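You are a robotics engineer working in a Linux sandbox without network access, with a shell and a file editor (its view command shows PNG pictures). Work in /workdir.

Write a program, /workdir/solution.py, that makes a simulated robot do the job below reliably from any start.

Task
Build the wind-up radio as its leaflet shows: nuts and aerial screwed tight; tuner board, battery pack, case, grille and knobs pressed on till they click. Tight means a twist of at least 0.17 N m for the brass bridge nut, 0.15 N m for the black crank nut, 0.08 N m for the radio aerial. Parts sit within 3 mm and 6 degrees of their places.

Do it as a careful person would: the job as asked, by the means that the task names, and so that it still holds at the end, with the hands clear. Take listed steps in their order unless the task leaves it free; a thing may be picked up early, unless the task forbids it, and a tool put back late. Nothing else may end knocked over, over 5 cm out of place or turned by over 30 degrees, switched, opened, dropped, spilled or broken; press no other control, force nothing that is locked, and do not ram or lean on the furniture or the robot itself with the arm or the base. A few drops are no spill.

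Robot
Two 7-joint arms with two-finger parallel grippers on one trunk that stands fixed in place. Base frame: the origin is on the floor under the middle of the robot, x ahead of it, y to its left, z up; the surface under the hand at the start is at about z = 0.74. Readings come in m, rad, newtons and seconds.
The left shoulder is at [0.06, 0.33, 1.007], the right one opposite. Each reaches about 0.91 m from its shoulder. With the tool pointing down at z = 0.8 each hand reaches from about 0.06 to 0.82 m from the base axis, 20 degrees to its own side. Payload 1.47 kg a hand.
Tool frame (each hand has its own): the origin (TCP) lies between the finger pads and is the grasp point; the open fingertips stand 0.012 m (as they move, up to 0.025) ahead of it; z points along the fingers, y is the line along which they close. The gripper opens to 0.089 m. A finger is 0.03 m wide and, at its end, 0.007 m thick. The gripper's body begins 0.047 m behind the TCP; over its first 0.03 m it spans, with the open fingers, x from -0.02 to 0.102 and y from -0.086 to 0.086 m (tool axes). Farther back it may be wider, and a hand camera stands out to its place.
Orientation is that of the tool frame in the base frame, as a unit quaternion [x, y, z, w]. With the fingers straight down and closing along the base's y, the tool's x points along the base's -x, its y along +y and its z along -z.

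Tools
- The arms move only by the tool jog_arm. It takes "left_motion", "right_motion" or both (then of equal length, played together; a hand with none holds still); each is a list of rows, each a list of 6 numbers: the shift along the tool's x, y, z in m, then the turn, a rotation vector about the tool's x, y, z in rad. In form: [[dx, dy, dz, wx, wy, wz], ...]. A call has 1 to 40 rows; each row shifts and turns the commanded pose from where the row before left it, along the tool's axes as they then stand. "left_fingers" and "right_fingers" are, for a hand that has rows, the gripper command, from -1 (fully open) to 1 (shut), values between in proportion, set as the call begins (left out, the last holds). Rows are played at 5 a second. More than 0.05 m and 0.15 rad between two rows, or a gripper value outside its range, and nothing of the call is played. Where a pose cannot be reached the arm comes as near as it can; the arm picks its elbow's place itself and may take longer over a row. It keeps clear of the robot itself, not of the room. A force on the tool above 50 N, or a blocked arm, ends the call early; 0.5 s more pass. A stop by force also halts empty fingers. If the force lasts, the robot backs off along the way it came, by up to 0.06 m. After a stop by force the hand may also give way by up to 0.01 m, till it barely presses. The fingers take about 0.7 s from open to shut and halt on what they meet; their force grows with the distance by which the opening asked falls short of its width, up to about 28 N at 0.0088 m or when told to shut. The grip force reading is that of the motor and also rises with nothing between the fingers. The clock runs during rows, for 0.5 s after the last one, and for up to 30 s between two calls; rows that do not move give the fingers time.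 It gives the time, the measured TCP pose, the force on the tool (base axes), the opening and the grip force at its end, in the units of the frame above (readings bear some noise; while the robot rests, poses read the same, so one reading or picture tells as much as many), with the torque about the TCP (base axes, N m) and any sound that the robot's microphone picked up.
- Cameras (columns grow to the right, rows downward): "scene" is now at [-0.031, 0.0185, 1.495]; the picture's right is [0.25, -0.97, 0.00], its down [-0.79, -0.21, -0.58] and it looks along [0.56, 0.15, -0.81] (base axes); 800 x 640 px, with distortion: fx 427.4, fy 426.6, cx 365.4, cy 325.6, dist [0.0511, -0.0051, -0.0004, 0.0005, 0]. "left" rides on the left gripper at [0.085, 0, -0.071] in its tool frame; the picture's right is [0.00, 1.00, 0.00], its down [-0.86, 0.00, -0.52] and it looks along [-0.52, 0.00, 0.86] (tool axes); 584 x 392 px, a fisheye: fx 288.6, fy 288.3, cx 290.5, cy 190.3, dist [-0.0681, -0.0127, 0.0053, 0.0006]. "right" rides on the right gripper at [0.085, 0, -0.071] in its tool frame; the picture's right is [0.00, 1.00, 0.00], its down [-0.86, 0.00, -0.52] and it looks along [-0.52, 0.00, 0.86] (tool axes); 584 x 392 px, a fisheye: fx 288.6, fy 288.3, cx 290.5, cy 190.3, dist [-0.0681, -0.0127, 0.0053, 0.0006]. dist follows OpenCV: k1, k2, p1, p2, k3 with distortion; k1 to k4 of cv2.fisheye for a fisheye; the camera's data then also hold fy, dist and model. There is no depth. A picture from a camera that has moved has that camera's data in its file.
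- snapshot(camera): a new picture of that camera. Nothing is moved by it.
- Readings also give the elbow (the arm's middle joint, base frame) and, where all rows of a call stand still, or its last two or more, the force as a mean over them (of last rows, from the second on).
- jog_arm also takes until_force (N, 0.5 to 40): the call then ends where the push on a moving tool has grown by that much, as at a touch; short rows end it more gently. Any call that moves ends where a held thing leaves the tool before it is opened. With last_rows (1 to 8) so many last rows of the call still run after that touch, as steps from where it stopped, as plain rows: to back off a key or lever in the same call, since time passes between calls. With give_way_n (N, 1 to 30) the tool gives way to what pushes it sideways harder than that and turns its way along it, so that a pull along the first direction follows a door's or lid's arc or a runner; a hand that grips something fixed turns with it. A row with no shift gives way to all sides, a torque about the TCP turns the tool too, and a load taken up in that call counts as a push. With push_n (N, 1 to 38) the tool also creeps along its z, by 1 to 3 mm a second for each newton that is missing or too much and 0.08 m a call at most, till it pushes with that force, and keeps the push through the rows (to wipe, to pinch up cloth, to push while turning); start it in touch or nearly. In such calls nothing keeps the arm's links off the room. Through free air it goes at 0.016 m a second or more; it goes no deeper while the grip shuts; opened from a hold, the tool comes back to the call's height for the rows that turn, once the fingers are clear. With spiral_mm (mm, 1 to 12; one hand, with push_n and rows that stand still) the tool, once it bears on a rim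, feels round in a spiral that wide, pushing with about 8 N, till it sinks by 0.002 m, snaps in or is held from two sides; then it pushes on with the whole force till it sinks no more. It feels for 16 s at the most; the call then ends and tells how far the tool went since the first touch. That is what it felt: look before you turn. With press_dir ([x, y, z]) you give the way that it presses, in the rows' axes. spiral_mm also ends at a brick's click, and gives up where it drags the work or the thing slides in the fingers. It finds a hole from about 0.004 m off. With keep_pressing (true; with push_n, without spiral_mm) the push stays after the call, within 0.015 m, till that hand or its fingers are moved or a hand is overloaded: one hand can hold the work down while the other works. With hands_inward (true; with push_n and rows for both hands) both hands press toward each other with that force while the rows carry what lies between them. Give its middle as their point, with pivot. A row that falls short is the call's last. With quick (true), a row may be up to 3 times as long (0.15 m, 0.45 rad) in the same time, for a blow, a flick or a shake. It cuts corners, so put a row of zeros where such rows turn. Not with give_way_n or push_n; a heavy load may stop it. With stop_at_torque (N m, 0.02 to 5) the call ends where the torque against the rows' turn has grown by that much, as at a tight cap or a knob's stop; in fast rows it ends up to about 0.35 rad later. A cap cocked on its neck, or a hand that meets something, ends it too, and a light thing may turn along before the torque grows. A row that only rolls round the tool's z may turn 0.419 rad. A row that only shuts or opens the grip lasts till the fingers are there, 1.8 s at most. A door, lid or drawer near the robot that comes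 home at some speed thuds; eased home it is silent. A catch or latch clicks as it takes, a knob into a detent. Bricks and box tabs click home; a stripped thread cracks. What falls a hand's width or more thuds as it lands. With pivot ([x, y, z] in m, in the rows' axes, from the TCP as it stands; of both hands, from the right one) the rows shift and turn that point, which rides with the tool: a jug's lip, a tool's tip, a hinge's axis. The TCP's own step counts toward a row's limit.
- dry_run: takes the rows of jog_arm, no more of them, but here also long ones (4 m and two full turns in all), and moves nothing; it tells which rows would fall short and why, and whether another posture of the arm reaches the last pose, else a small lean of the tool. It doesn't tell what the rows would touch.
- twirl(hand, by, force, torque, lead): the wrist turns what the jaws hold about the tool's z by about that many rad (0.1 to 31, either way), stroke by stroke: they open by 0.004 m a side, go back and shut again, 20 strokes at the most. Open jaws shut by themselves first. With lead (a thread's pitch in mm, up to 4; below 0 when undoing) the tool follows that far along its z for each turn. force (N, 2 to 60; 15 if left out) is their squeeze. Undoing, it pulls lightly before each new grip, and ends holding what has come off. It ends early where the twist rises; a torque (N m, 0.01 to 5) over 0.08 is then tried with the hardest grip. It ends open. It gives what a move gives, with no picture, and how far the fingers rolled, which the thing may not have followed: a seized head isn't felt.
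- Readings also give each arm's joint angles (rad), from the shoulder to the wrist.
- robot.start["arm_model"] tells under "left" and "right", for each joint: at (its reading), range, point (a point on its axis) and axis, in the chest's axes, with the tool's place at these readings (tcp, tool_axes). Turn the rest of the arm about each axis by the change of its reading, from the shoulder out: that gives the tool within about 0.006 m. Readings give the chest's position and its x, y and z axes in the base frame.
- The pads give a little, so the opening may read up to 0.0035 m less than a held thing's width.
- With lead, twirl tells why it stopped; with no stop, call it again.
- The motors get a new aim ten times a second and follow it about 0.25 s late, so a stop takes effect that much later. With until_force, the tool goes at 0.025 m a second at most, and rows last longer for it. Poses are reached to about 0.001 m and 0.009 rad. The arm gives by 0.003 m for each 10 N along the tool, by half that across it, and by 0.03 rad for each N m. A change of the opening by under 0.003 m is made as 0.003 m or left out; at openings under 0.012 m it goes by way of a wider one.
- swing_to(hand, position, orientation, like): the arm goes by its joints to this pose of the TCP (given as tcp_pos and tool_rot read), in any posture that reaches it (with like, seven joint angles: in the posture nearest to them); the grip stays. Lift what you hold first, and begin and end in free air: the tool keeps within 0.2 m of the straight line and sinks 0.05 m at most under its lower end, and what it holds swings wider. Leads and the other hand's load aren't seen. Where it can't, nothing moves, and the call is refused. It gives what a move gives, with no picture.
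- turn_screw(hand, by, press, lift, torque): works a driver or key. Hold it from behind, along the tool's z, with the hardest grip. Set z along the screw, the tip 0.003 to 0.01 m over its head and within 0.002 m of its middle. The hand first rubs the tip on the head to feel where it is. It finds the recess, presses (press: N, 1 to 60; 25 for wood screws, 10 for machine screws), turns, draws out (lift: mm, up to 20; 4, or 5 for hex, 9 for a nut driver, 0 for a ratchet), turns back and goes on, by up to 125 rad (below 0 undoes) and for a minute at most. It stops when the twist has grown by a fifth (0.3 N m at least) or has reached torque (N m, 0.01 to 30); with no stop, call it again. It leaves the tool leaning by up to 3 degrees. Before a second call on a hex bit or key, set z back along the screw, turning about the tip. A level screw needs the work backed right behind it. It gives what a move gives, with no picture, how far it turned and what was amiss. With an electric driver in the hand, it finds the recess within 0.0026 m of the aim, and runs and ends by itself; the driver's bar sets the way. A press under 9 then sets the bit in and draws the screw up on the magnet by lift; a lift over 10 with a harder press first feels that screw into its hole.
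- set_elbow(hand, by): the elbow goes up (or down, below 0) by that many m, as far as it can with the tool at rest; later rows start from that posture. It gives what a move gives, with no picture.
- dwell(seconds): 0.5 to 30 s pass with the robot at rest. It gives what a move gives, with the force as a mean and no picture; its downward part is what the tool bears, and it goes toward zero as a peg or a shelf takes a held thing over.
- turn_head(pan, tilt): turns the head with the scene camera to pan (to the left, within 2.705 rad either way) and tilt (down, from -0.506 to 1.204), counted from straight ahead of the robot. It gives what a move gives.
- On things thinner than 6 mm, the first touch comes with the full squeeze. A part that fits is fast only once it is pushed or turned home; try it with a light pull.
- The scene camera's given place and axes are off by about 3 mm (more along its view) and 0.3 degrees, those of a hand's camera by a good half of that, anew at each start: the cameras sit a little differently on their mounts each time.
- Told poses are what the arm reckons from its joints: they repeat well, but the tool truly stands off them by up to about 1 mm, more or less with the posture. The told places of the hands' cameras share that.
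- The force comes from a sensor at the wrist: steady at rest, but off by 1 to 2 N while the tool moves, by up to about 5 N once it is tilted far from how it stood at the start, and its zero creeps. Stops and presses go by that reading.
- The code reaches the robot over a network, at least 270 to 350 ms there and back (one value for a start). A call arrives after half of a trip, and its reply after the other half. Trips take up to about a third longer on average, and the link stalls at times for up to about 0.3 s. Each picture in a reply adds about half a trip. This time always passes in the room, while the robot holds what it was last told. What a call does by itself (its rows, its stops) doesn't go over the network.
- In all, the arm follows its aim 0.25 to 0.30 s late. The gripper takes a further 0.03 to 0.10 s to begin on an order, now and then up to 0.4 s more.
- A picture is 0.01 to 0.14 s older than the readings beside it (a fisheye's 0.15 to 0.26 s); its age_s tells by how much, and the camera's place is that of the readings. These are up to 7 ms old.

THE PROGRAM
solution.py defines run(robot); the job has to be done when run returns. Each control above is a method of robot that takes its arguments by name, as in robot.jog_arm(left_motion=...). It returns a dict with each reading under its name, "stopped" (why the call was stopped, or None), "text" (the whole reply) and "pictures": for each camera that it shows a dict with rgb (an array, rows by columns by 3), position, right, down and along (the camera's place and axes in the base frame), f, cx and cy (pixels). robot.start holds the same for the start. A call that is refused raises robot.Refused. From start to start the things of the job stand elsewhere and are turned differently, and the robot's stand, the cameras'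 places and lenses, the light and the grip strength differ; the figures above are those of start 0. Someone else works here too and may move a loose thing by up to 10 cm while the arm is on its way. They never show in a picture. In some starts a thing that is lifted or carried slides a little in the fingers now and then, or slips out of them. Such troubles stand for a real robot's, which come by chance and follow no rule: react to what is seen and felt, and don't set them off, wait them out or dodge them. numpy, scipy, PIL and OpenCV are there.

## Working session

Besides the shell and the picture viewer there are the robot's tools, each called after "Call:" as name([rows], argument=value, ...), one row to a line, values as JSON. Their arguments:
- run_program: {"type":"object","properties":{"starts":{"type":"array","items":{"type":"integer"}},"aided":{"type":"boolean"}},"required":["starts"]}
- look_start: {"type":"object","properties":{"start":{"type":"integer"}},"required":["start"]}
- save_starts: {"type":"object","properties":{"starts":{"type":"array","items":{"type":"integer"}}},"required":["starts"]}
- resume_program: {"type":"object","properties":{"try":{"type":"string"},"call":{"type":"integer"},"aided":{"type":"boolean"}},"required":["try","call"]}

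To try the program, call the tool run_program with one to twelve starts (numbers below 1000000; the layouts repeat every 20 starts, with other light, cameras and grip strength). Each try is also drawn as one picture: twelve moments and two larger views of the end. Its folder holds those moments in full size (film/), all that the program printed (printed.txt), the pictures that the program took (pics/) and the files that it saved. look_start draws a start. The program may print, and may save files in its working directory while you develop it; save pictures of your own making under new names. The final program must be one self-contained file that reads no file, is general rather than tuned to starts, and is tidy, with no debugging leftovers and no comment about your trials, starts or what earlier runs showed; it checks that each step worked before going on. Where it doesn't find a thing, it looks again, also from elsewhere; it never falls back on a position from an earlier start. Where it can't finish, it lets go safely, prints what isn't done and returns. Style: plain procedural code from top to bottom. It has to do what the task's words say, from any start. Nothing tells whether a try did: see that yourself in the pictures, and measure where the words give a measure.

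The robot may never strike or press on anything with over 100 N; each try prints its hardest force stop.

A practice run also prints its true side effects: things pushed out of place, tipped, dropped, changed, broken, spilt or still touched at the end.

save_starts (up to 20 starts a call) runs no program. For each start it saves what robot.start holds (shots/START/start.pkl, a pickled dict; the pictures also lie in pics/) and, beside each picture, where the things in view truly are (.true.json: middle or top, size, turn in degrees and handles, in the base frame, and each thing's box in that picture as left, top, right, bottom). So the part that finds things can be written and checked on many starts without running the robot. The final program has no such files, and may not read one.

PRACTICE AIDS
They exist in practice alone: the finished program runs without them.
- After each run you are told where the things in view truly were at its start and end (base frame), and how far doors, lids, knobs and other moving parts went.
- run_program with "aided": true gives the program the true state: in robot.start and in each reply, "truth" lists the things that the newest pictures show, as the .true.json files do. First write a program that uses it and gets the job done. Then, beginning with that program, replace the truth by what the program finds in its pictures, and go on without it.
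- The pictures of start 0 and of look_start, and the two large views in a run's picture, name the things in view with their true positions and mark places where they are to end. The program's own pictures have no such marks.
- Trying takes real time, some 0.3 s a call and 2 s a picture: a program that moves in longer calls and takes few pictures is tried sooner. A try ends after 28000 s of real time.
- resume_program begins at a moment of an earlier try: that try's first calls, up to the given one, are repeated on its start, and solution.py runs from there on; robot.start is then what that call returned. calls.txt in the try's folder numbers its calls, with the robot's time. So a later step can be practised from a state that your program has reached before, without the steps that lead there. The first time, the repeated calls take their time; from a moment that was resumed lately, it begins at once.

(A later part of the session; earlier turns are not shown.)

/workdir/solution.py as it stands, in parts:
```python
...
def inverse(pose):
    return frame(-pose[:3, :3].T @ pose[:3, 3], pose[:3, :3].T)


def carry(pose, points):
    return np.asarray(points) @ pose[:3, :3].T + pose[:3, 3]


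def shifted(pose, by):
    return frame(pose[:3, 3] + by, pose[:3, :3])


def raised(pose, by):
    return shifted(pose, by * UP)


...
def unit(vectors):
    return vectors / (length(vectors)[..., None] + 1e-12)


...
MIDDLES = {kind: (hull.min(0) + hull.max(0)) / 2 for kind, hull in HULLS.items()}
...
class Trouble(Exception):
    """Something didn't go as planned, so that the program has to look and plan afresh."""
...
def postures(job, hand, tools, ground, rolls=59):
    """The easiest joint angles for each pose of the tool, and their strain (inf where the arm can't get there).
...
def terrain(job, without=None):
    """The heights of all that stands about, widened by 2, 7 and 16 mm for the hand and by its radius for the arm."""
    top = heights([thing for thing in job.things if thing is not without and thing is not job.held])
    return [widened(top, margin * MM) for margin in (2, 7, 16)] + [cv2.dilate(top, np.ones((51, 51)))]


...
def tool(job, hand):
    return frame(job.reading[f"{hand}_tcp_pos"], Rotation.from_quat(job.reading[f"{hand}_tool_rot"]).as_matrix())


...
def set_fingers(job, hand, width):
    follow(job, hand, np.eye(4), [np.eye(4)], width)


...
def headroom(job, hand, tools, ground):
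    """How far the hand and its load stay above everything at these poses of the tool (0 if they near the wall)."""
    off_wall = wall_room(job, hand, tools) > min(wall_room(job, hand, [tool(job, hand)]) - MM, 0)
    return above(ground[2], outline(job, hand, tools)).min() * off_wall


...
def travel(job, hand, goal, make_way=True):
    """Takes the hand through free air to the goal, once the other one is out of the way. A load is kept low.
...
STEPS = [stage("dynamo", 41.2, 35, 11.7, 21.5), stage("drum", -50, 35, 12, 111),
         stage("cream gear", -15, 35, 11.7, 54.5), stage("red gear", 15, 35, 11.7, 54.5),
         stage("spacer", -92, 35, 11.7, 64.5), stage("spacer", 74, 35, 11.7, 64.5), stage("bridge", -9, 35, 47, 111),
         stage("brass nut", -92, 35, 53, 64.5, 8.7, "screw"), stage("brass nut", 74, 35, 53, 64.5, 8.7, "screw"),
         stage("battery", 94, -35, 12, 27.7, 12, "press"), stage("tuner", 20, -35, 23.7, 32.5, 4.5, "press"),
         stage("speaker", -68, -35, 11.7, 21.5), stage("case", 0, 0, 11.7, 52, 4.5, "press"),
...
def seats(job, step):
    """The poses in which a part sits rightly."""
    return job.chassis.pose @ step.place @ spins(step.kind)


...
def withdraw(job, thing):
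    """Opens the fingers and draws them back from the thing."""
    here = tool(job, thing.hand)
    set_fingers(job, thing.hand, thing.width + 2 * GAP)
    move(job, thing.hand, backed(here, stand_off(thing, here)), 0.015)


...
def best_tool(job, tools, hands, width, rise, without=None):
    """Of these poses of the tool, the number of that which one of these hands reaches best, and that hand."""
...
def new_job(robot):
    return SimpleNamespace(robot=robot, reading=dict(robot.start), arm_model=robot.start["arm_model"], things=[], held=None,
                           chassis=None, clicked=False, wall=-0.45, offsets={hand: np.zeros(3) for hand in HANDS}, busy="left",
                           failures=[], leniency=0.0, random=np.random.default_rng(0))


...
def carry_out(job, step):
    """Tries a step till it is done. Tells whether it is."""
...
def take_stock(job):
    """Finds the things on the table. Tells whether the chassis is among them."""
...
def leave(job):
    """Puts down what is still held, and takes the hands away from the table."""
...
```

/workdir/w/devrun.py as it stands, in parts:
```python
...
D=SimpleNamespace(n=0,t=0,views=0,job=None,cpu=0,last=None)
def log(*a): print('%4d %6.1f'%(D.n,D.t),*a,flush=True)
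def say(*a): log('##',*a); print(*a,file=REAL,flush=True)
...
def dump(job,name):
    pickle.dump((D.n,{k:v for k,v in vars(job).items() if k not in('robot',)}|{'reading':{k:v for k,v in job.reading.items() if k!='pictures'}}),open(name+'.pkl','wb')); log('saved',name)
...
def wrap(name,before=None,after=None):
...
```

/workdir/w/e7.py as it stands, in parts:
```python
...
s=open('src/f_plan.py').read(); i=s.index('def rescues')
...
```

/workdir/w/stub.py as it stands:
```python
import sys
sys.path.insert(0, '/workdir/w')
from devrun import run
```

```bash
cd /workdir/w; cat src/i_run.py; cat devrun.py; cat hooks.py; wc -l src/*
```

```text
# ---------------------------------------------------------------------------------------------------- the job

PATIENCE = 1500


def new_job(robot):
    return SimpleNamespace(robot=robot, reading=dict(robot.start), arm_model=robot.start["arm_model"], things=[], held=None,
                           chassis=None, clicked=False, wall=-0.45, offsets={hand: np.zeros(3) for hand in HANDS}, busy="left",
                           failures=[], leniency=0.0, random=np.random.default_rng(0))


def seated(job, step):
    return next((thing for thing in job.things if thing.step is step), None)


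def is_done(job, step):
    return bool(seated(job, step) and seated(job, step).fast)


def tidy_up(job):
    """After trouble: lays a load down, and finds the radio again if it may have moved."""
    if job.held:
        put_back(job)
    if not job.chassis.sure:
        find_radio(job)


def fetch(job, step):
    """Takes a part for this step, laying it down afresh till it is held as it goes in."""
    for _ in range(4):
        thing = find(job, step.kind)
        way = plan(job, thing, step)
        if way is None:
            shove(job, thing)
            raise Trouble(f"the {step.kind} lay where it couldn't be taken, and was pushed aside")
        job.failures.append((way.hand, way.pose @ way.grip))
        fallen = fallen_case(thing)
        take(job, thing, way)
        if way.laying is None:
            return thing
        lay_down(job, way.laying)
        job.failures = []
        if fallen:
            speaker = next(other for other in job.things if other.kind == "speaker")
            speaker.step, speaker.sure, job.chassis.sure = None, False, False
            raise Trouble("the case had fallen and may have knocked the speaker, which is set in again")
    raise Trouble(f"the {step.kind} still lies badly")


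def work_on(job, step):
    """Takes a step of the leaflet from wherever it stands to its end."""
    thing = seated(job, step)
    in_fingers = thing is None
    if in_fingers:
        thing = fetch(job, step)
        put_in(job, step)
    elif not job.clicked:
        look_round(job, middle(thing.kind, thing.pose), 0.13 + RADII[thing.kind], 1)
        thing.hand = job.busy
        inspect(job, thing)
    if step.finish == "press":
        press(job, thing, in_fingers)
    elif step.finish == "screw":
        screw(job, thing, in_fingers)
    else:
        if in_fingers:
            withdraw(job, thing)
            inspect(job, thing)
        thing.fast = True


def carry_out(job, step):
    """Tries a step till it is done, after any earlier one that has come undone. Tells whether it is."""
    job.failures, job.leniency, job.clicked, begun = [], 0.0, False, job.reading["t"]
    for attempt in range(24):
        try:
            tidy_up(job)
            doubtful = [thing for thing in loose(job) if thing.kind == step.kind and dubious(thing)]
            if doubtful and attempt % 4 == 3:
                look_elsewhere(job, doubtful[0])
            work_on(job, next(first for first in STEPS if not is_done(job, first)))
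        except (Trouble, job.robot.Refused) as trouble:
            print(f"{step.kind}: {trouble}")
        if is_done(job, step) or job.reading["t"] > begun + PATIENCE:
            break
    return is_done(job, step)


def take_stock(job):
    """Finds the things on the table. Tells whether the chassis is among them."""
    for attempt in range(3):
        try:
            views = survey(job, attempt)
            find_furnishings(job, views)
            find_parts(job, views, job.open_ground)
            return True
        except (Trouble, job.robot.Refused) as trouble:
            print(trouble)
    return False


def leave(job):
    """Puts down what is still held, and takes the hands away from the table."""
    for _ in range(3):
        try:
            if job.held:
                put_back(job)
            for hand in sorted(HANDS, key=lambda hand: hand != job.busy):
                park(job, hand)
            return
        except (Trouble, job.robot.Refused) as trouble:
            print(trouble)


def run(robot):
    job = new_job(robot)
    if take_stock(job):
        for step in STEPS:
            if not carry_out(job, step):
                break
    leave(job)
    undone = [step.kind for step in STEPS if not is_done(job, step)]
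    print("Not done: " + ", ".join(undone) if undone else "The radio is built.")
import os
os.environ['OMP_NUM_THREADS']=os.environ['OPENBLAS_NUM_THREADS']='1'
import sys,traceback
exec(compile(open('/workdir/w/lib.py').read(),'lib','exec'))
cv2.setNumThreads(1)
REAL=sys.stdout
D=SimpleNamespace(n=0,t=0,views=0,job=None,cpu=0,last=None)
def log(*a): print('%4d %6.1f'%(D.n,D.t),*a,flush=True)
def say(*a): log('##',*a); print(*a,file=REAL,flush=True)
class Proxy:
    def __init__(s,r): s.r=r; s.start=r.start; s.Refused=r.Refused
    def __getattr__(s,name):
        def call(**k):
            try: r=getattr(s.r,name)(**k)
            except s.r.Refused as e: D.n+=1; log('REFUSED',name,e,*([k['hand'],np.round(D.last[k['hand']+'_joint angles'],2),np.round(k['like'],2),np.round(D.last[k['hand']+'_tcp_pos'],2),np.round(k['position'],2),np.round(k['orientation'],2)] if name=='swing_to' else [])); raise
            if name=='dry_run':
                D.n+=1
                if 'short' in r['text']: log(' . dry_run',r['text'][:200].replace('\n',' '))
                return r
            D.n+=1; D.t=r.get('t',D.t); D.last=r
            h=k.get('hand') or ('left' if 'left_motion' in k else 'right' if 'right_motion' in k else None)
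            ex=[l for l in r['text'].split('\n') if l.strip() and not l.startswith(('left_','right_','t:','chest','head pan')) and 'joints allow' not in l and not l.startswith(('hardest press','stops so far'))]
            ex=[l.replace("the force on the tool changed by as much as was asked; the commanded pose now lies on the row's line, as far along as the tool got",'touch') for l in ex]
            if name=='swing_to':
                dev=np.abs(np.array(r[h+'_joint angles'])-k['like']).max()
                if dev>.15: log('POSTURE',h,np.round(k['like'],2),np.round(r[h+'_joint angles'],2))
            if name not in('snapshot','dwell'):
                a={x:(len(y) if 'motion' in x else np.round(y,3)) for x,y in k.items() if x not in('hand','position','orientation','like')}
                log(' .',name,h,' '.join(f'{x.replace(h+"_","") if h else x}={y}' for x,y in a.items()),*([(np.array(r[h+'_tcp_pos'])*1e3).round(1),'F',r[h+'_force'],'Tz',r[h+'_ft_torque'][2],'w%.1f'%(r[h+'_grip_width']*1e3)] if h else []),' | '.join(ex)[:400])
            return r
        return call
def dump(job,name):
    pickle.dump((D.n,{k:v for k,v in vars(job).items() if k not in('robot',)}|{'reading':{k:v for k,v in job.reading.items() if k!='pictures'}}),open(name+'.pkl','wb')); log('saved',name)
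def restore(robot,path):
    n,d=pickle.load(open(path,'rb')); job=SimpleNamespace(**d); job.robot=robot; D.n=n; job.failures=[]; job.leniency=0
    for t in job.things:
        if t.step: t.step=next(s for s in STEPS if s.kind==t.step.kind and np.allclose(s.place[:2,3],t.step.place[:2,3],atol=.002))
    return job
def wrap(name,before=None,after=None):
    f=globals()[name]
    def g(*a,**k):
        c=before(*a,**k) if before else None
        try: r=f(*a,**k)
        except Trouble as e:
            if after: after(c,e,*a,**k)
            raise
        if after: after(c,r,*a,**k)
        return r
    globals()[name]=g
def keep(view,tag,**info):
    D.views+=1; v={k:x for k,x in vars(view).items() if k in('axes','tool','eye','dist','focus','centre','width','screens')}; v['rgb']=(view.rgb*255).round().astype(np.uint8)
    os.makedirs('v',exist_ok=True); pickle.dump((v,info),open(f'v/{D.n:04d}_{tag}.pkl','wb'))
def brief(t): return '%s%s tilt%.0f c%.1f s%.2f%s'%(t.kind,(middle(t.kind,t.pose)*1e3).round(),np.degrees(tilt(t.pose)),t.colour,t.share,'' if t.sure else '?')
def diff(a,b): e=inverse(a)@b; return '%s %s'%((e[:3,3]*1e3).round(1),np.degrees(rotvec(e)).round(1))
def lean(T): return round(np.degrees(np.arctan2(T[2,0],-T[2,2])))
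def gdesc(P,w):
    tip=carry(P,[0,0,tip_reach(w)])*1e3
    return 'w%.0f th%.0f tip%s'%(w*1e3,np.degrees(np.arctan2(P[2,0],-P[2,2])),tip.round())
exec(compile(open('/workdir/w/hooks.py').read(),'hooks','exec'))
def run(robot):
    sys.stdout=open('log.txt','w')
    try:
        exec(compile(open('/workdir/w/exp.py').read(),'exp','exec'),globals()); experiment(Proxy(robot))
    except BaseException: say(traceback.format_exc()[-900:])
    finally: import resource; log('cpu %.0f rss %d'%(time.process_time(),resource.getrusage(0).ru_maxrss//1024)); sys.stdout=REAL
def _plan(c,r,job,t,st,*a):
    if r is None or isinstance(r,Trouble): return log('plan failed',brief(t))
    h,G,P,L=r.hand,r.grip,r.pose,r.laying; log('plan',brief(t),h,'cost %.1f'%r.cost,'RESCUE'*(r.gap<GAP),gdesc(G,r.width),'pick',lean(P@G),*(['put',lean(L@G),'tilt%.0f'%np.degrees(tilt(L)),L[:2,3]] if L is not None else []),'%.0fs'%(time.process_time()-c))
wrap('plan',lambda *a:time.process_time(),_plan)
def _conf(c,r,job,t,vs,*a):
    log('refit',brief(t),((middle(t.kind,t.pose)-middle(t.kind,c))*1e3).round(1))
    for i,v in enumerate(vs): keep(v,('seat' if t.step else 'pick')+str(i),kind=t.kind,before=c,after=t.pose)
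wrap('refit',lambda job,t,*a:t.pose,_conf)
def _load(c,r,job,v): t=job.held; log('load',t.kind,'%.2f'%t.share,((carry(t.in_hand,MIDDLES[t.kind])-carry(c,MIDDLES[t.kind]))*1e3).round(1),np.degrees(rotvec(t.in_hand@inverse(c))).round(1)); v.load=(t.kind,c,t.in_hand)
wrap('sight_load',lambda job,v:job.held.in_hand,_load)
def _radio(c,r,job,v,*a): log('radio','%.2f'%job.chassis.share,diff(c,r) if not isinstance(r,Trouble) else r); keep(v,'radio',solids=assembly(job),before=c,after=r,load=getattr(v,'load',None))
wrap('sight_radio',lambda job,v,*a:job.chassis.pose,_radio)
def _rec(c,r,job,views,*a):
    log('recognised',*[brief(t)+';' for t in job.things[c:]],'missing',missing(job))
    for i,v in enumerate(views): keep(v,f'look{i}',things=[(t.kind,t.pose) for t in job.things],new=c)
wrap('recognise',lambda job,*a:len(job.things),_rec)
wrap('examine',lambda job,p,r,*a:log('examine',p,r,*a))
wrap('height_over',None,lambda c,r,*a:log('height %.1f'%(r*1e3)))
def _co(job,st): i=[s is st for s in STEPS].index(True); dump(job,f's{i}'); log('====',i,st.kind); return D.t
wrap('carry_out',_co,lambda c,r,job,st:log('==== end',st.kind,r,'%.0fs'%(D.t-c)))
wrap('find_radio',lambda job:log('find_radio'))
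wrap('tighten',lambda job,t,*a:log('tighten'),lambda c,r,*a:log('tighten ->',r))
_print=print
def print(*a,**k):
    if k: return _print(*a,**k)
    _print('%4d %6.1f !!'%(D.n,D.t),*a,flush=True); D.troubles.append('%d %s'%(D.n,a[0]))
D.troubles=[]
wrap('best_arc',None,lambda c,r,*a:log('arc',*([r[0],round(np.degrees(r[2]))] if not isinstance(r,Trouble) else [r])))
wrap('find_ends',lambda job,t,*a:t.pose,lambda c,r,job,t,*a:log('ends',t.kind,r,'FLIPPED'*(t.pose is not c)))
wrap('shoving',None,lambda c,r,*a:log('shoving',*([r[0],(r[1][:3,3]*1e3).round(),(r[2][:3,3]*1e3).round()] if not isinstance(r,Trouble) else [r])))
wrap('look_elsewhere',lambda *a:log('look_elsewhere'))
   124 src/a_models.py
   164 src/b_geom.py
   116 src/c_fit.py
   407 src/d_find.py
   374 src/e_arm.py
   321 src/f_plan.py
   229 src/g_look.py
   465 src/h_work.py
   125 src/i_run.py
  2325 total
```

```bash
cd /workdir/w; grep -n "STEPS" src/*.py; sed -n '/^STEPS/,/^]/p' src/a_models.py; sed -n '/^def missing/,/^$/p' src/*.py; ls -la lib.py; cat build.py
```

```text
src/f_plan.py:13:STEPS = [stage("dynamo", 41.2, 35, 11.7, 21.5), stage("drum", -50, 35, 12, 111),
src/g_look.py:56:    kinds = [step.kind for step in STEPS]
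src/i_run.py:83:            work_on(job, next(first for first in STEPS if not is_done(job, first)))
src/i_run.py:120:        for step in STEPS:
src/i_run.py:124:    undone = [step.kind for step in STEPS if not is_done(job, step)]
def missing(job):
    """The kinds of the parts whose whereabouts aren't known."""
    kinds = [step.kind for step in STEPS]
    for thing in job.things:
        if thing.kind in kinds:
            kinds.remove(thing.kind)
    return kinds

-rw-r--r-- 1 agent agent 1844 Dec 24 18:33 lib.py
import glob
open('/workdir/solution.py','w').write(''.join(open(f).read() for f in sorted(glob.glob('/workdir/w/src/*.py'))))
```

```bash
cd /workdir/w; sed -n 1,40p src/f_plan.py; sed -n 50,229p src/g_look.py
```

```text
# ---------------------------------------------------------------------------------------------------- planning


def stage(kind, x, y, z, entry, slack=4.5, finish="set"):
    """A part's place on the chassis, the height at which it first meets what takes it, how far over its place it may
    come to rest when lightly set in (all in mm), and how it is made fast."""
    return SimpleNamespace(kind=kind, place=frame(np.array([x, y, z]) * MM), entry=(entry - z) * MM, slack=slack * MM,
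                           finish=finish)


STEPS = [stage("dynamo", 41.2, 35, 11.7, 21.5), stage("drum", -50, 35, 12, 111),
         stage("cream gear", -15, 35, 11.7, 54.5), stage("red gear", 15, 35, 11.7, 54.5),
         stage("spacer", -92, 35, 11.7, 64.5), stage("spacer", 74, 35, 11.7, 64.5), stage("bridge", -9, 35, 47, 111),
         stage("brass nut", -92, 35, 53, 64.5, 8.7, "screw"), stage("brass nut", 74, 35, 53, 64.5, 8.7, "screw"),
         stage("battery", 94, -35, 12, 27.7, 12, "press"), stage("tuner", 20, -35, 23.7, 32.5, 4.5, "press"),
         stage("speaker", -68, -35, 11.7, 21.5), stage("case", 0, 0, 11.7, 52, 4.5, "press"),
         stage("knob", -3, -31, 75.3, 85, 5, "press"), stage("knob", 43, -31, 75.3, 85, 5, "press"),
         stage("grille", -68, -35, 75, 80.7, 4.6, "press"), stage("crank", -50, 35, 92, 111),
         stage("aerial", 98, 45, 75.7, 85.7, 7.2, "screw"), stage("black nut", -50, 35, 101, 111, 8, "screw")]

# Where a part may be pinched: the width, the direction of the pads' faces in degrees from its x, the upright line
# (x, y, z0, z1) midway between the pads in mm, and how much speaks against it.
HANDLES = {"dynamo": [(27.6, 0, 0, 0, 0, 21.8, 0)], "drum": [(16, 0, 0, 0, 14, 80, 0)],
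           "spacer": [(15.6, 0, 0, 0, 0, 35.2, 0)],
           "cream gear": [(42.8, 0, 0, 0, 15, 24, 0), (12.8, 0, 0, 0, 24, 34.2, 0.5), (17.6, 0, 0, 0, 0, 15, 0.5)],
           "red gear": [(38.4, 0, 0, 0, 24, 33, 0), (13.2, 0, 0, 0, 0, 14.5, 0.5)], "bridge": [(26, 0, 1, 0, 0, 6, 0)],
           "brass nut": [(24, 0, 0, 0, 3, 14.2, 0)], "black nut": [(24.6, 0, 0, 0, 0, 16, 0)],
           "battery": [(28, 0, -2, 0, 1, 49, 0), (28, 0, 2, 0, 1, 49, 0), (14, 90, 0, 0, 1, 49, 0.3)],
           "tuner": [(64.4, 90, -0.7, 4, 3, 17.6, 0), (51.6, 90, 0, 4, 20, 61, 0.5), (19.6, 90, -23, 4, 4.5, 19.6, 2),
                     (16.8, 90, 23, 4, 4.5, 17.6, 2.5)], "case": [(20, 0, 0, 16.5, 63, 78, 0)],
           "speaker": [(55.6, 0, 0, 0, 41.7, 48.3, 0), (32, 0, 0, 0, 0, 20, 0)],
           "knob": [(24.8, 0, 0, 0, 0, 15.8, 0)], "grille": [(57.8, 0, 0, 0, 0, 12.3, 0)],
           "crank": [(23.6, 0, 0, 0, 0, 8.6, 0), (13.4, 0, 26, 0, 0, 8.4, 0.5), (67.4, 90, 21.9, 0, 0, 8.4, 4)],
           "aerial": [(15.4, 0, 0, 0, 10, 31, 0), (5.6, 0, 0, 0, 31, 84, 0.5)]}
# From what slant, in degrees, a part that is let go on the table still comes to stand upright.
SLANTS = {"dynamo": 30, "drum": 20, "cream gear": 10, "red gear": 5, "spacer": 10, "brass nut": 20, "black nut": 25,
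          "tuner": 35, "speaker": 10, "knob": 25, "grille": 70, "crank": 25, "bridge": 0, "case": 0}
# How far, in mm, the flat parts fall when they are turned over: lower down, the hand would meet the table.
        raise Trouble("no hand gets to where it could see the place")
    return views


def missing(job):
    """The kinds of the parts whose whereabouts aren't known."""
    kinds = [step.kind for step in STEPS]
    for thing in job.things:
        if thing.kind in kinds:
            kinds.remove(thing.kind)
    return kinds


def loose(job):
    return [thing for thing in job.things if thing.kind not in ("chassis", "rack", "leaflet") and not thing.step]


def dubious(thing):
    return not thing.sure and not credible(thing, 0.7)


def on_radio(job, thing):
    return (np.abs(carry(inverse(job.chassis.pose), middle(thing.kind, thing.pose))[:2]) < SHAPES["chassis"][0, 5:7]).all()


def bare(job):
    """The cells of the ground over which no loose part is known to lie."""
    return heights(loose(job)) < TABLE + MM


def forget(job, things):
    job.things = [thing for thing in job.things if not any(thing is other for other in things)]


def recognise(job, views, allowed, leniency, hints=()):
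    """Looks in the views for the missing parts, for as long as more of them turn up."""
    hints = [*hints, *(("aerial", rack.pose @ AERIAL_IN_RACK) for rack in job.things if rack.kind == "rack")]
    hints = [(kind, pose) for kind, pose in hints if allowed[cells(middle(kind, pose))]]
    for view in views:
        study(view, job.table, job.things)
    for count in (4, 10, 10):
        wanted = missing(job)
        if identify(wanted, views, allowed & bare(job), job.things, count, hints, -leniency) == wanted and count > 4:
            break
        hints = []


def examine(job, place, radius, kind=None):
    """Looks closely at all that lies about a place, and most carefully at a part of the kind that is wanted now."""
    views = look_round(job, place, 0.13 + 1.1 * radius, 3)
    near = [thing for thing in loose(job) if length((middle(thing.kind, thing.pose) - place)[:2]) < radius]
    forget(job, near)
    known = len(job.things)
    allowed = job.open_ground & (length(GROUND - place[:2]) < radius + 0.01)
    recognise(job, views, allowed, job.leniency, [(thing.kind, thing.pose) for thing in near])
    for thing in job.things[known:]:
        centre = middle(thing.kind, thing.pose)
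        thing.sure = length((centre - place)[:2]) < 0.07
        if thing.kind in MARKS and thing.sure and not find_ends(job, thing, views):
            thing.sure = thing.kind == kind and find_ends(job, thing, look_round(job, centre, 0.16, 2, thing.pose[:3, 2]))


def contacts_show(view, end):
    """Whether this end of the battery shows two spots that are less green than its middle."""
    slips = np.array(list(itertools.product(np.arange(-3, 3.1, 0.5), np.arange(-2, 2.1, 0.5), (-2, 0, 2)))) * MM
    greenness = cv2.GaussianBlur(np.log((view.rgb[..., 1] + 0.03) / (view.rgb[..., 0] + 0.03)), (0, 0), 0.7)
    green = sample(greenness, pixels(view, carry(end, slips[:, None] + np.outer([-7, 7, -1.5, 0, 1.5], [0, MM, 0]))))
    return (green[:, 2:].min(1) - green[:, :2].max(1)).max() > 0.11


def hole_shows(view, end):
    """Whether this end of a nut or knob shows a dark spot in its middle."""
    slips = np.array(list(itertools.product(np.arange(-2, 2.1, 0.5), np.arange(-2, 2.1, 0.5), [0]))) * MM
    spots = np.vstack([np.zeros(3), rot(np.outer(np.arange(8) * np.pi / 4, UP)) @ [6 * MM, 0, 0]])
    brightness = cv2.GaussianBlur(np.log(view.rgb.mean(2) + 0.01), (0, 0), 0.9)
    bright = sample(brightness, pixels(view, carry(end, slips[:, None] + spots)))
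    return (np.sort(bright[:, 1:])[:, 1] - bright[:, 0]).max() > 0.3


# The parts whose ends differ by little but a mark: the end that bears it (1 is the top), and the test for it.
MARKS = {"battery": (1, contacts_show), "black nut": (-1, hole_shows), "knob": (-1, hole_shows)}


def find_ends(job, thing, views):
    """Turns a part's pose end for end if its mark is at the other end. Tells whether the views are clear."""
    (marked, shows), vote = MARKS[thing.kind], 0.0
    screens = screens_near(thing.kind, thing.pose, [other for other in job.things if other is not thing])
    for view, side in itertools.product(views, (-1, 1)):
        end = thing.pose @ frame(MIDDLES[thing.kind] * (1 + side))
        facing = side * end[:3, 2] @ unit(view.eye - end[:3, 3])
        if facing > 0.2 and unhidden(view, carry(end, np.outer([-7, 0, 7], [0, MM, 0])), view.screens + screens).all():
            vote += side * marked * (facing - 0.2) * (1 if shows(view, end) else -1)
    if vote < 0:
        thing.pose = turned(thing.pose, np.pi * thing.pose[:3, 0], middle(thing.kind, thing.pose))
    return abs(vote) > 0.1


def survey(job, afresh):
    """Takes pictures all over the table, from above; afresh, it takes them from other places than before."""
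    views = []
    for hand, x, y in SURVEY:
        eye = [x, y, 1.1] + bool(afresh) * job.random.uniform([-0.07, -0.07, -0.03], [0.03, 0.07, 0])
        tools = np.array([camera_at(eye, pointing(yaw, lean)) for yaw in (0, -0.3, 0.3) for lean in (0.54, 0.35, 0.15)])
        strain = postures(job, hand, tools, terrain(job))[1] + 0.5 * np.arange(len(tools))
        open_wide(job, hand)
        travel(job, hand, tools[strain.argmin()])
        views.append(photograph(job, hand))
        views[-1].hand = hand
    return views


def find_furnishings(job, views):
    """Checks the cameras' places, and finds the table and the large things on it."""
    for hand in HANDS:
        own = [view for view in views if view.hand == hand]
        error = np.median([camera_error(view) for view in own], 0)
        job.offsets[hand] = job.offsets[hand] + error
        for view in own:
            view.eye = view.eye + view.tool[:3, :3] @ error
    job.table, job.things = find_table(views), []
    job.wall = GROUND[job.table][:, 1].min() - 0.035
    for view in views:
        study(view, job.table, [])
    identify(["leaflet"], views, job.table, job.things, 2)
    job.open_ground = open_ground(job.table, job.things[0] if job.things else None)
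    if "chassis" in identify(["case", "chassis", "rack"], views, job.open_ground, job.things, 2):
        raise Trouble("the chassis wasn't found")
    job.chassis = next(thing for thing in job.things if thing.kind == "chassis")
    job.chassis.sure = True


def find_parts(job, views, allowed):
    """Finds the missing parts in the survey's pictures, and looks closely where those leave a doubt."""
    unvisited = allowed.copy()
    for _ in range(4):
        for leniency in (0.0, 0.8):
            recognise(job, views, unvisited, leniency)
        for thing in loose(job):
            thing.sure = thing.sure or credible(thing, 0.5) and tilt(thing.pose) < 0.02 and thing.kind != "battery"
        doubts = [middle(thing.kind, thing.pose) for thing in loose(job) if dubious(thing)]
        doubts, free = [place for place in doubts if unvisited[cells(place)]], unvisited & bare(job)
        guesses = [*odd_places(views, free, 1), *(place for kind in dict.fromkeys(missing(job))
                                                  for place in likely_places(kind, views, free, job.things, 1)[:1])]
        for place in doubts or [place + 0.015 * UP for place in guesses]:
            if unvisited[cells(place)] and (doubts or missing(job)):
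                examine(job, place, 0.05)
                unvisited &= length(GROUND - place[:2]) > 0.04
        if not missing(job):
            return


def look_elsewhere(job, thing):
    """Makes sure that a part that is hard to make out was rightly recognised: if its like lies elsewhere, it wasn't."""
    views = survey(job, True)
    forget(job, [thing])
    find_parts(job, views, job.open_ground & (length(GROUND - middle(thing.kind, thing.pose)[:2]) > 0.04))
    if thing.kind in missing(job):
        job.things.append(thing)


def find(job, kind):
    """A loose part of this kind whose pose is well known; one that lies on the radio comes first. One that is gone
    is looked for nearby, then everywhere, then nearby again with less evidence asked for."""
    place = None
    for attempt in range(6):
        things = [thing for thing in loose(job) if thing.kind == kind]
        doubtful = [thing for thing in things if not thing.sure]
        if doubtful or kind in missing(job) and place is not None and attempt % 2 == 0:
            place = middle(kind, doubtful[0].pose) if doubtful else place
            for radius in (0.05, 0.13):
                examine(job, place, radius + RADII[kind] * (kind in ("case", "bridge")), kind)
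                if kind not in missing(job):
                    break
                job.leniency = min(job.leniency + 0.3, 1.4)
        elif things and (kind not in missing(job) or attempt > 3):
            return max(things, key=lambda thing: on_radio(job, thing))
        else:
            find_parts(job, survey(job, True), job.open_ground)
            job.leniency = min(job.leniency + 0.3 * (kind in missing(job)), 1.4)
    raise Trouble(f"the {kind} wasn't found")
```

```bash
cd /workdir/w; cat > exp.py <<'E'
PATIENCE=500
START=int(os.getcwd().split('start')[1])
D.rng=np.random.default_rng(START+1000); D.dropped=set()
_is_done=is_done
def is_done(job,st): return st.kind not in('drum','speaker','case') or _is_done(job,st)
def _drop(job,st):
    i=[s is st for s in STEPS].index(True); t=job.held
    if i in D.dropped or i!=12: return
    D.dropped.add(i)
    tools=seats(job,st)@inverse(t.in_hand); n,h=best_tool(job,tools,[t.hand],t.width,st.entry+.025); g=terrain(job)
    back=unit((tool(job,h)-tools[n])[:2,3])
    for _ in range(30):
        off=back*D.rng.uniform(0.01,.09)+D.rng.normal(size=2)*.004
        G=shifted(tools[n],np.r_[off,st.entry+.025])
        while headroom(job,h,[G],g)<.012 and G[2,3]<1.1: G=raised(G,.01)
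        if postures(job,h,G[None],g)[1][0]<5: break
    travel(job,h,G); log('DROP',t.kind,carry(inverse(job.chassis.pose)@G@t.in_hand,MIDDLES[t.kind])*1e3//1); D.troubles.append('DROP'); dump(job,'drop%d'%i)
    set_fingers(job,h,t.width+.008); set_fingers(job,h,0)
    if job.held: job.held=None; t.pose=G@t.in_hand; t.sure=False; withdraw(job,t); raise Trouble('dropped')
wrap('put_in',_drop)
def experiment(robot):
    job=new_job(robot)
    if take_stock(job):
        for step in STEPS:
            if is_done(job,step): continue
            if not carry_out(job,step): break
    dump(job,'end'); leave(job)
    say('undone',[s.kind for s in STEPS if not is_done(job,s)][:2],len(D.troubles),D.troubles.count('DROP'))
E
cp exp.py exp_drop3.py; cp stub.py ../solution.py
```

```text
(no output)
```

Call:
run_program(starts=[321,323,325,327,329,333])

```text
start 321: the program ran to its end; ended at 594 s after 319 calls; force stops 0; side effects: none; picture: runs/042_start321/film.png
truly, at the start (base frame, m): radio chassis middle [0.52, 0.05, 0.796], turned -90.0 degrees; spring drum middle [0.684, -0.384, 0.78], turned -126.0 degrees; cream gear middle [0.65, 0.015, 0.757], turned -48.0 degrees; red gear middle [0.658, -0.204, 0.753], turned -84.0 degrees; small dynamo middle [0.67, -0.089, 0.756], turned -49.0 degrees; white spacer middle [0.569, -0.183, 0.771], turned -22.0 degrees; white spacer middle [0.493, -0.387, 0.771], turned 156.0 degrees; blue gear bridge middle [0.481, -0.267, 0.769], turned -86.0 degrees; small loudspeaker middle [0.358, -0.326, 0.764], turned 5.0 degrees; yellow crank middle [0.386, -0.001, 0.755], turned -100.0 degrees; brass bridge nut middle [0.338, -0.242, 0.747], turned 74.0 degrees; brass bridge nut middle [0.454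, -0.111, 0.747], turned 24.0 degrees; tuner board middle [0.38, 0.174, 0.749], turned -116.0 degrees; green battery pack middle [0.301, 0.175, 0.747], turned 83.0 degrees; teal radio case middle [0.465, 0.309, 0.779], turned 1.0 degrees; speaker grille middle [0.407, 0.462, 0.747], turned 133.0 degrees
truly, at the end (base frame, m): radio chassis middle [0.52, 0.05, 0.796], turned -90.0 degrees; spring drum middle [0.555, 0.1, 0.792], turned -91.0 degrees; cream gear middle [0.65, 0.015, 0.757], turned -48.0 degrees; red gear middle [0.658, -0.204, 0.753], turned -84.0 degrees; small dynamo middle [0.67, -0.089, 0.756], turned -49.0 degrees; white spacer middle [0.569, -0.183, 0.771], turned -22.0 degrees; white spacer middle [0.493, -0.387, 0.771], turned 156.0 degrees; blue gear bridge middle [0.481, -0.267, 0.769], turned -86.0 degrees; small loudspeaker middle [0.485, 0.119, 0.776], turned -161.0 degrees; yellow crank middle [0.386, -0.001, 0.755], turned -100.0 degrees; brass bridge nut middle [0.338, -0.242, 0.747], turned 74.0 degrees; brass bridge nut middle [0.454, -0.111, 0.747], turned 24.0 degrees; tuner board middle [0.38, 0.174, 0.749], turned -116.0 degrees; green battery pack middle [0.301, 0.175, 0.747], turned 83.0 degrees; teal radio case middle [0.52, 0.05, 0.791], turned -90.0 degrees; speaker grille middle [0.407, 0.462, 0.747], turned 133.0 degrees
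undone [] 5 1

start 323: the program ran to its end; ended at 472 s after 219 calls; force stops 0; side effects: none; picture: runs/042_start323/film.png
truly, at the start (base frame, m): radio chassis middle [0.65, 0.162, 0.796], turned 87.0 degrees; spring drum middle [0.59, -0.329, 0.78], turned -39.0 degrees; cream gear middle [0.445, -0.127, 0.757], turned -83.0 degrees; red gear middle [0.726, -0.009, 0.757], turned 160.0 degrees; small dynamo middle [0.734, -0.104, 0.756], turned 167.0 degrees; white spacer middle [0.404, 0.07, 0.757], turned 10.0 degrees; white spacer middle [0.418, -0.051, 0.757], turned 35.0 degrees; blue gear bridge middle [0.534, -0.125, 0.769], turned -92.0 degrees; small loudspeaker middle [0.414, -0.21, 0.764], turned 149.0 degrees; yellow crank middle [0.456, 0.017, 0.755], turned 81.0 degrees; brass bridge nut middle [0.386, -0.007, 0.747], turned 9.0 degrees; brass bridge nut middle [0.521, 0.042, 0.747], turned -55.0 degrees; tuner board middle [0.481, 0.239, 0.749], turned 6.0 degrees; green battery pack middle [0.501, 0.104, 0.747], turned 27.0 degrees; teal radio case middle [0.621, 0.473, 0.779], turned -170.0 degrees; speaker grille middle [0.434, 0.533, 0.747], turned 127.0 degrees
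truly, at the end (base frame, m): radio chassis middle [0.651, 0.162, 0.796], turned 87.0 degrees; spring drum middle [0.613, 0.114, 0.792], turned -139.0 degrees; cream gear middle [0.445, -0.127, 0.757], turned -83.0 degrees; red gear middle [0.726, -0.009, 0.757], turned 160.0 degrees; small dynamo middle [0.734, -0.104, 0.756], turned 167.0 degrees; white spacer middle [0.404, 0.07, 0.757], turned 10.0 degrees; white spacer middle [0.418, -0.051, 0.757], turned 35.0 degrees; blue gear bridge middle [0.534, -0.125, 0.769], turned -92.0 degrees; small loudspeaker middle [0.683, 0.092, 0.776], turned 153.0 degrees; yellow crank middle [0.456, 0.017, 0.755], turned 81.0 degrees; brass bridge nut middle [0.386, -0.007, 0.747], turned 9.0 degrees; brass bridge nut middle [0.521, 0.042, 0.747], turned -55.0 degrees; tuner board middle [0.479, 0.24, 0.749], turned 8.0 degrees; green battery pack middle [0.494, 0.105, 0.747], turned -97.0 degrees; teal radio case middle [0.651, 0.162, 0.791], turned 88.0 degrees; speaker grille middle [0.434, 0.533, 0.747], turned 127.0 degrees
undone [] 3 1

start 325: the program ran to its end; ended at 578 s after 327 calls; force stops 0; side effects: none; picture: runs/042_start325/film.png
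truly, at the start (base frame, m): radio chassis middle [0.554, 0.083, 0.796], turned 62.0 degrees; spring drum middle [0.713, -0.234, 0.78], turned -155.0 degrees; cream gear middle [0.454, -0.387, 0.757], turned -112.0 degrees; red gear middle [0.537, -0.433, 0.757], turned -99.0 degrees; small dynamo middle [0.56, -0.167, 0.77], turned 146.0 degrees; white spacer middle [0.397, -0.311, 0.757], turned 30.0 degrees; white spacer middle [0.399, -0.217, 0.757], turned -160.0 degrees; blue gear bridge middle [0.468, -0.227, 0.769], turned -86.0 degrees; small loudspeaker middle [0.72, -0.386, 0.764], turned -146.0 degrees; yellow crank middle [0.357, -0.044, 0.755], turned -67.0 degrees; brass bridge nut middle [0.381, 0.061, 0.747], turned -124.0 degrees; brass bridge nut middle [0.351, -0.343, 0.747], turned -74.0 degrees; tuner board middle [0.33, 0.153, 0.749], turned -165.0 degrees; green battery pack middle [0.375, 0.256, 0.747], turned 147.0 degrees; teal radio case middle [0.685, 0.424, 0.779], turned -178.0 degrees; speaker grille middle [0.492, 0.358, 0.747], turned -29.0 degrees
truly, at the end (base frame, m): radio chassis middle [0.554, 0.083, 0.796], turned 62.0 degrees; spring drum middle [0.5, 0.054, 0.792], turned -147.0 degrees; cream gear middle [0.454, -0.387, 0.757], turned -112.0 degrees; red gear middle [0.537, -0.433, 0.757], turned -99.0 degrees; small dynamo middle [0.56, -0.167, 0.77], turned 146.0 degrees; white spacer middle [0.397, -0.311, 0.757], turned 30.0 degrees; white spacer middle [0.399, -0.217, 0.757], turned -160.0 degrees; blue gear bridge middle [0.468, -0.227, 0.769], turned -86.0 degrees; small loudspeaker middle [0.554, 0.006, 0.776], turned -140.0 degrees; yellow crank middle [0.357, -0.044, 0.755], turned -67.0 degrees; brass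 bridge nut middle [0.381, 0.061, 0.747], turned -124.0 degrees; brass bridge nut middle [0.351, -0.343, 0.747], turned -74.0 degrees; tuner board middle [0.33, 0.153, 0.749], turned -165.0 degrees; green battery pack middle [0.375, 0.256, 0.747], turned 147.0 degrees; teal radio case middle [0.554, 0.083, 0.791], turned 62.0 degrees; speaker grille middle [0.492, 0.358, 0.747], turned -29.0 degrees
undone [] 3 1

start 327: the program ran to its end; ended at 410 s after 212 calls; force stops 0; side effects: none; picture: runs/042_start327/film.png
truly, at the start (base frame, m): radio chassis middle [0.489, 0.265, 0.796], turned -95.0 degrees; spring drum middle [0.385, 0.079, 0.78], turned -170.0 degrees; cream gear middle [0.557, -0.24, 0.757], turned 76.0 degrees; red gear middle [0.617, 0.15, 0.757], turned -18.0 degrees; small dynamo middle [0.506, -0.173, 0.77], turned -47.0 degrees; white spacer middle [0.602, 0.248, 0.757], turned -87.0 degrees; white spacer middle [0.506, -0.095, 0.771], turned -175.0 degrees; blue gear bridge middle [0.461, -0.056, 0.769], turned -95.0 degrees; small loudspeaker middle [0.35, -0.168, 0.764], turned 26.0 degrees; yellow crank middle [0.342, -0.032, 0.755], turned -143.0 degrees; brass bridge nut middle [0.253, 0.101, 0.747], turned -30.0 degrees; brass bridge nut middle [0.361, 0.337, 0.747], turned 56.0 degrees; tuner board middle [0.272, 0.23, 0.749], turned -142.0 degrees; green battery pack middle [0.58, 0.091, 0.747], turned 174.0 degrees; teal radio case middle [0.623, 0.59, 0.779], turned -76.0 degrees; speaker grille middle [0.321, 0.583, 0.747], turned -7.0 degrees
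truly, at the end (base frame, m): radio chassis middle [0.489, 0.265, 0.796], turned -95.0 degrees; spring drum middle [0.529, 0.312, 0.792], turned -139.0 degrees; cream gear middle [0.557, -0.24, 0.757], turned 76.0 degrees; red gear middle [0.617, 0.15, 0.757], turned -18.0 degrees; small dynamo middle [0.506, -0.173, 0.77], turned -47.0 degrees; white spacer middle [0.602, 0.248, 0.757], turned -87.0 degrees; white spacer middle [0.506, -0.095, 0.771], turned -175.0 degrees; blue gear bridge middle [0.461, -0.056, 0.769], turned -95.0 degrees; small loudspeaker middle [0.461, 0.335, 0.776], turned 36.0 degrees; yellow crank middle [0.342, -0.032, 0.755], turned -143.0 degrees; brass bridge nut middle [0.253, 0.101, 0.747], turned -30.0 degrees; brass bridge nut middle [0.361, 0.337, 0.747], turned 56.0 degrees; tuner board middle [0.272, 0.23, 0.749], turned -142.0 degrees; green battery pack middle [0.58, 0.091, 0.747], turned 174.0 degrees; teal radio case middle [0.489, 0.265, 0.791], turned -95.0 degrees; speaker grille middle [0.321, 0.583, 0.747], turned -7.0 degrees
undone [] 3 1

start 329: the program ran to its end; ended at 381 s after 204 calls; force stops 0; side effects: none; picture: runs/042_start329/film.png
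truly, at the start (base frame, m): radio chassis middle [0.446, 0.121, 0.796], turned -90.0 degrees; spring drum middle [0.595, -0.029, 0.78], turned -115.0 degrees; cream gear middle [0.621, 0.072, 0.757], turned -2.0 degrees; red gear middle [0.307, -0.166, 0.757], turned 157.0 degrees; small dynamo middle [0.661, -0.289, 0.756], turned 173.0 degrees; white spacer middle [0.554, 0.168, 0.757], turned -27.0 degrees; white spacer middle [0.29, 0.075, 0.757], turned -57.0 degrees; blue gear bridge middle [0.442, -0.176, 0.769], turned -90.0 degrees; small loudspeaker middle [0.689, -0.203, 0.764], turned -38.0 degrees; yellow crank middle [0.289, -0.295, 0.755], turned -46.0 degrees; brass bridge nut middle [0.373, -0.276, 0.747], turned -11.0 degrees; brass bridge nut middle [0.327, -0.061, 0.747], turned 96.0 degrees; tuner board middle [0.351, 0.309, 0.749], turned 82.0 degrees; green battery pack middle [0.315, 0.129, 0.747], turned -92.0 degrees; teal radio case middle [0.534, 0.387, 0.779], turned -92.0 degrees; speaker grille middle [0.298, 0.442, 0.747], turned 104.0 degrees
truly, at the end (base frame, m): radio chassis middle [0.446, 0.121, 0.796], turned -90.0 degrees; spring drum middle [0.482, 0.171, 0.792], turned -111.0 degrees; cream gear middle [0.621, 0.072, 0.757], turned -2.0 degrees; red gear middle [0.307, -0.166, 0.757], turned 157.0 degrees; small dynamo middle [0.661, -0.289, 0.756], turned 173.0 degrees; white spacer middle [0.554, 0.168, 0.757], turned -27.0 degrees; white spacer middle [0.29, 0.075, 0.757], turned -57.0 degrees; blue gear bridge middle [0.442, -0.176, 0.769], turned -90.0 degrees; small loudspeaker middle [0.412, 0.189, 0.776], turned -48.0 degrees; yellow crank middle [0.289, -0.295, 0.755], turned -46.0 degrees; brass bridge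 nut middle [0.373, -0.276, 0.747], turned -11.0 degrees; brass bridge nut middle [0.327, -0.061, 0.747], turned 96.0 degrees; tuner board middle [0.351, 0.309, 0.749], turned 82.0 degrees; green battery pack middle [0.315, 0.129, 0.747], turned -92.0 degrees; teal radio case middle [0.446, 0.121, 0.791], turned -91.0 degrees; speaker grille middle [0.298, 0.442, 0.747], turned 104.0 degrees
undone [] 3 1

start 333: the program ran to its end; ended at 561 s after 310 calls; force stops 0; side effects: none; picture: runs/042_start333/film.png
truly, at the start (base frame, m): radio chassis middle [0.576, 0.117, 0.796], turned -58.0 degrees; spring drum middle [0.357, -0.249, 0.78], turned -43.0 degrees; cream gear middle [0.511, -0.391, 0.757], turned -105.0 degrees; red gear middle [0.59, -0.088, 0.77], turned -173.0 degrees; small dynamo middle [0.456, -0.325, 0.756], turned 28.0 degrees; white spacer middle [0.343, -0.155, 0.757], turned -40.0 degrees; white spacer middle [0.585, -0.235, 0.771], turned -83.0 degrees; blue gear bridge middle [0.492, -0.176, 0.769], turned -90.0 degrees; small loudspeaker middle [0.547, -0.3, 0.768], turned -90.0 degrees; yellow crank middle [0.384, -0.103, 0.755], turned 151.0 degrees; brass bridge nut middle [0.391, 0.044, 0.747], turned 167.0 degrees; brass bridge nut middle [0.64, -0.405, 0.747], turned -169.0 degrees; tuner board middle [0.288, 0.125, 0.745], turned -79.0 degrees; green battery pack middle [0.404, 0.23, 0.747], turned 67.0 degrees; teal radio case middle [0.592, 0.411, 0.779], turned 178.0 degrees; speaker grille middle [0.385, 0.565, 0.747], turned -157.0 degrees
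truly, at the end (base frame, m): radio chassis middle [0.576, 0.117, 0.796], turned -58.0 degrees; spring drum middle [0.58, 0.177, 0.792], turned 9.0 degrees; cream gear middle [0.511, -0.391, 0.757], turned -105.0 degrees; red gear middle [0.59, -0.088, 0.77], turned -173.0 degrees; small dynamo middle [0.456, -0.325, 0.756], turned 28.0 degrees; white spacer middle [0.343, -0.155, 0.757], turned -40.0 degrees; white spacer middle [0.585, -0.235, 0.771], turned -83.0 degrees; blue gear bridge middle [0.492, -0.176, 0.769], turned -90.0 degrees; small loudspeaker middle [0.511, 0.156, 0.776], turned -65.0 degrees; yellow crank middle [0.384, -0.103, 0.755], turned 151.0 degrees; brass bridge nut middle [0.391, 0.044, 0.747], turned 167.0 degrees; brass bridge nut middle [0.64, -0.405, 0.747], turned -169.0 degrees; tuner board middle [0.288, 0.125, 0.745], turned -79.0 degrees; green battery pack middle [0.404, 0.23, 0.747], turned 67.0 degrees; teal radio case middle [0.576, 0.117, 0.791], turned -58.0 degrees; speaker grille middle [0.385, 0.565, 0.747], turned -157.0 degrees
undone [] 4 1
```

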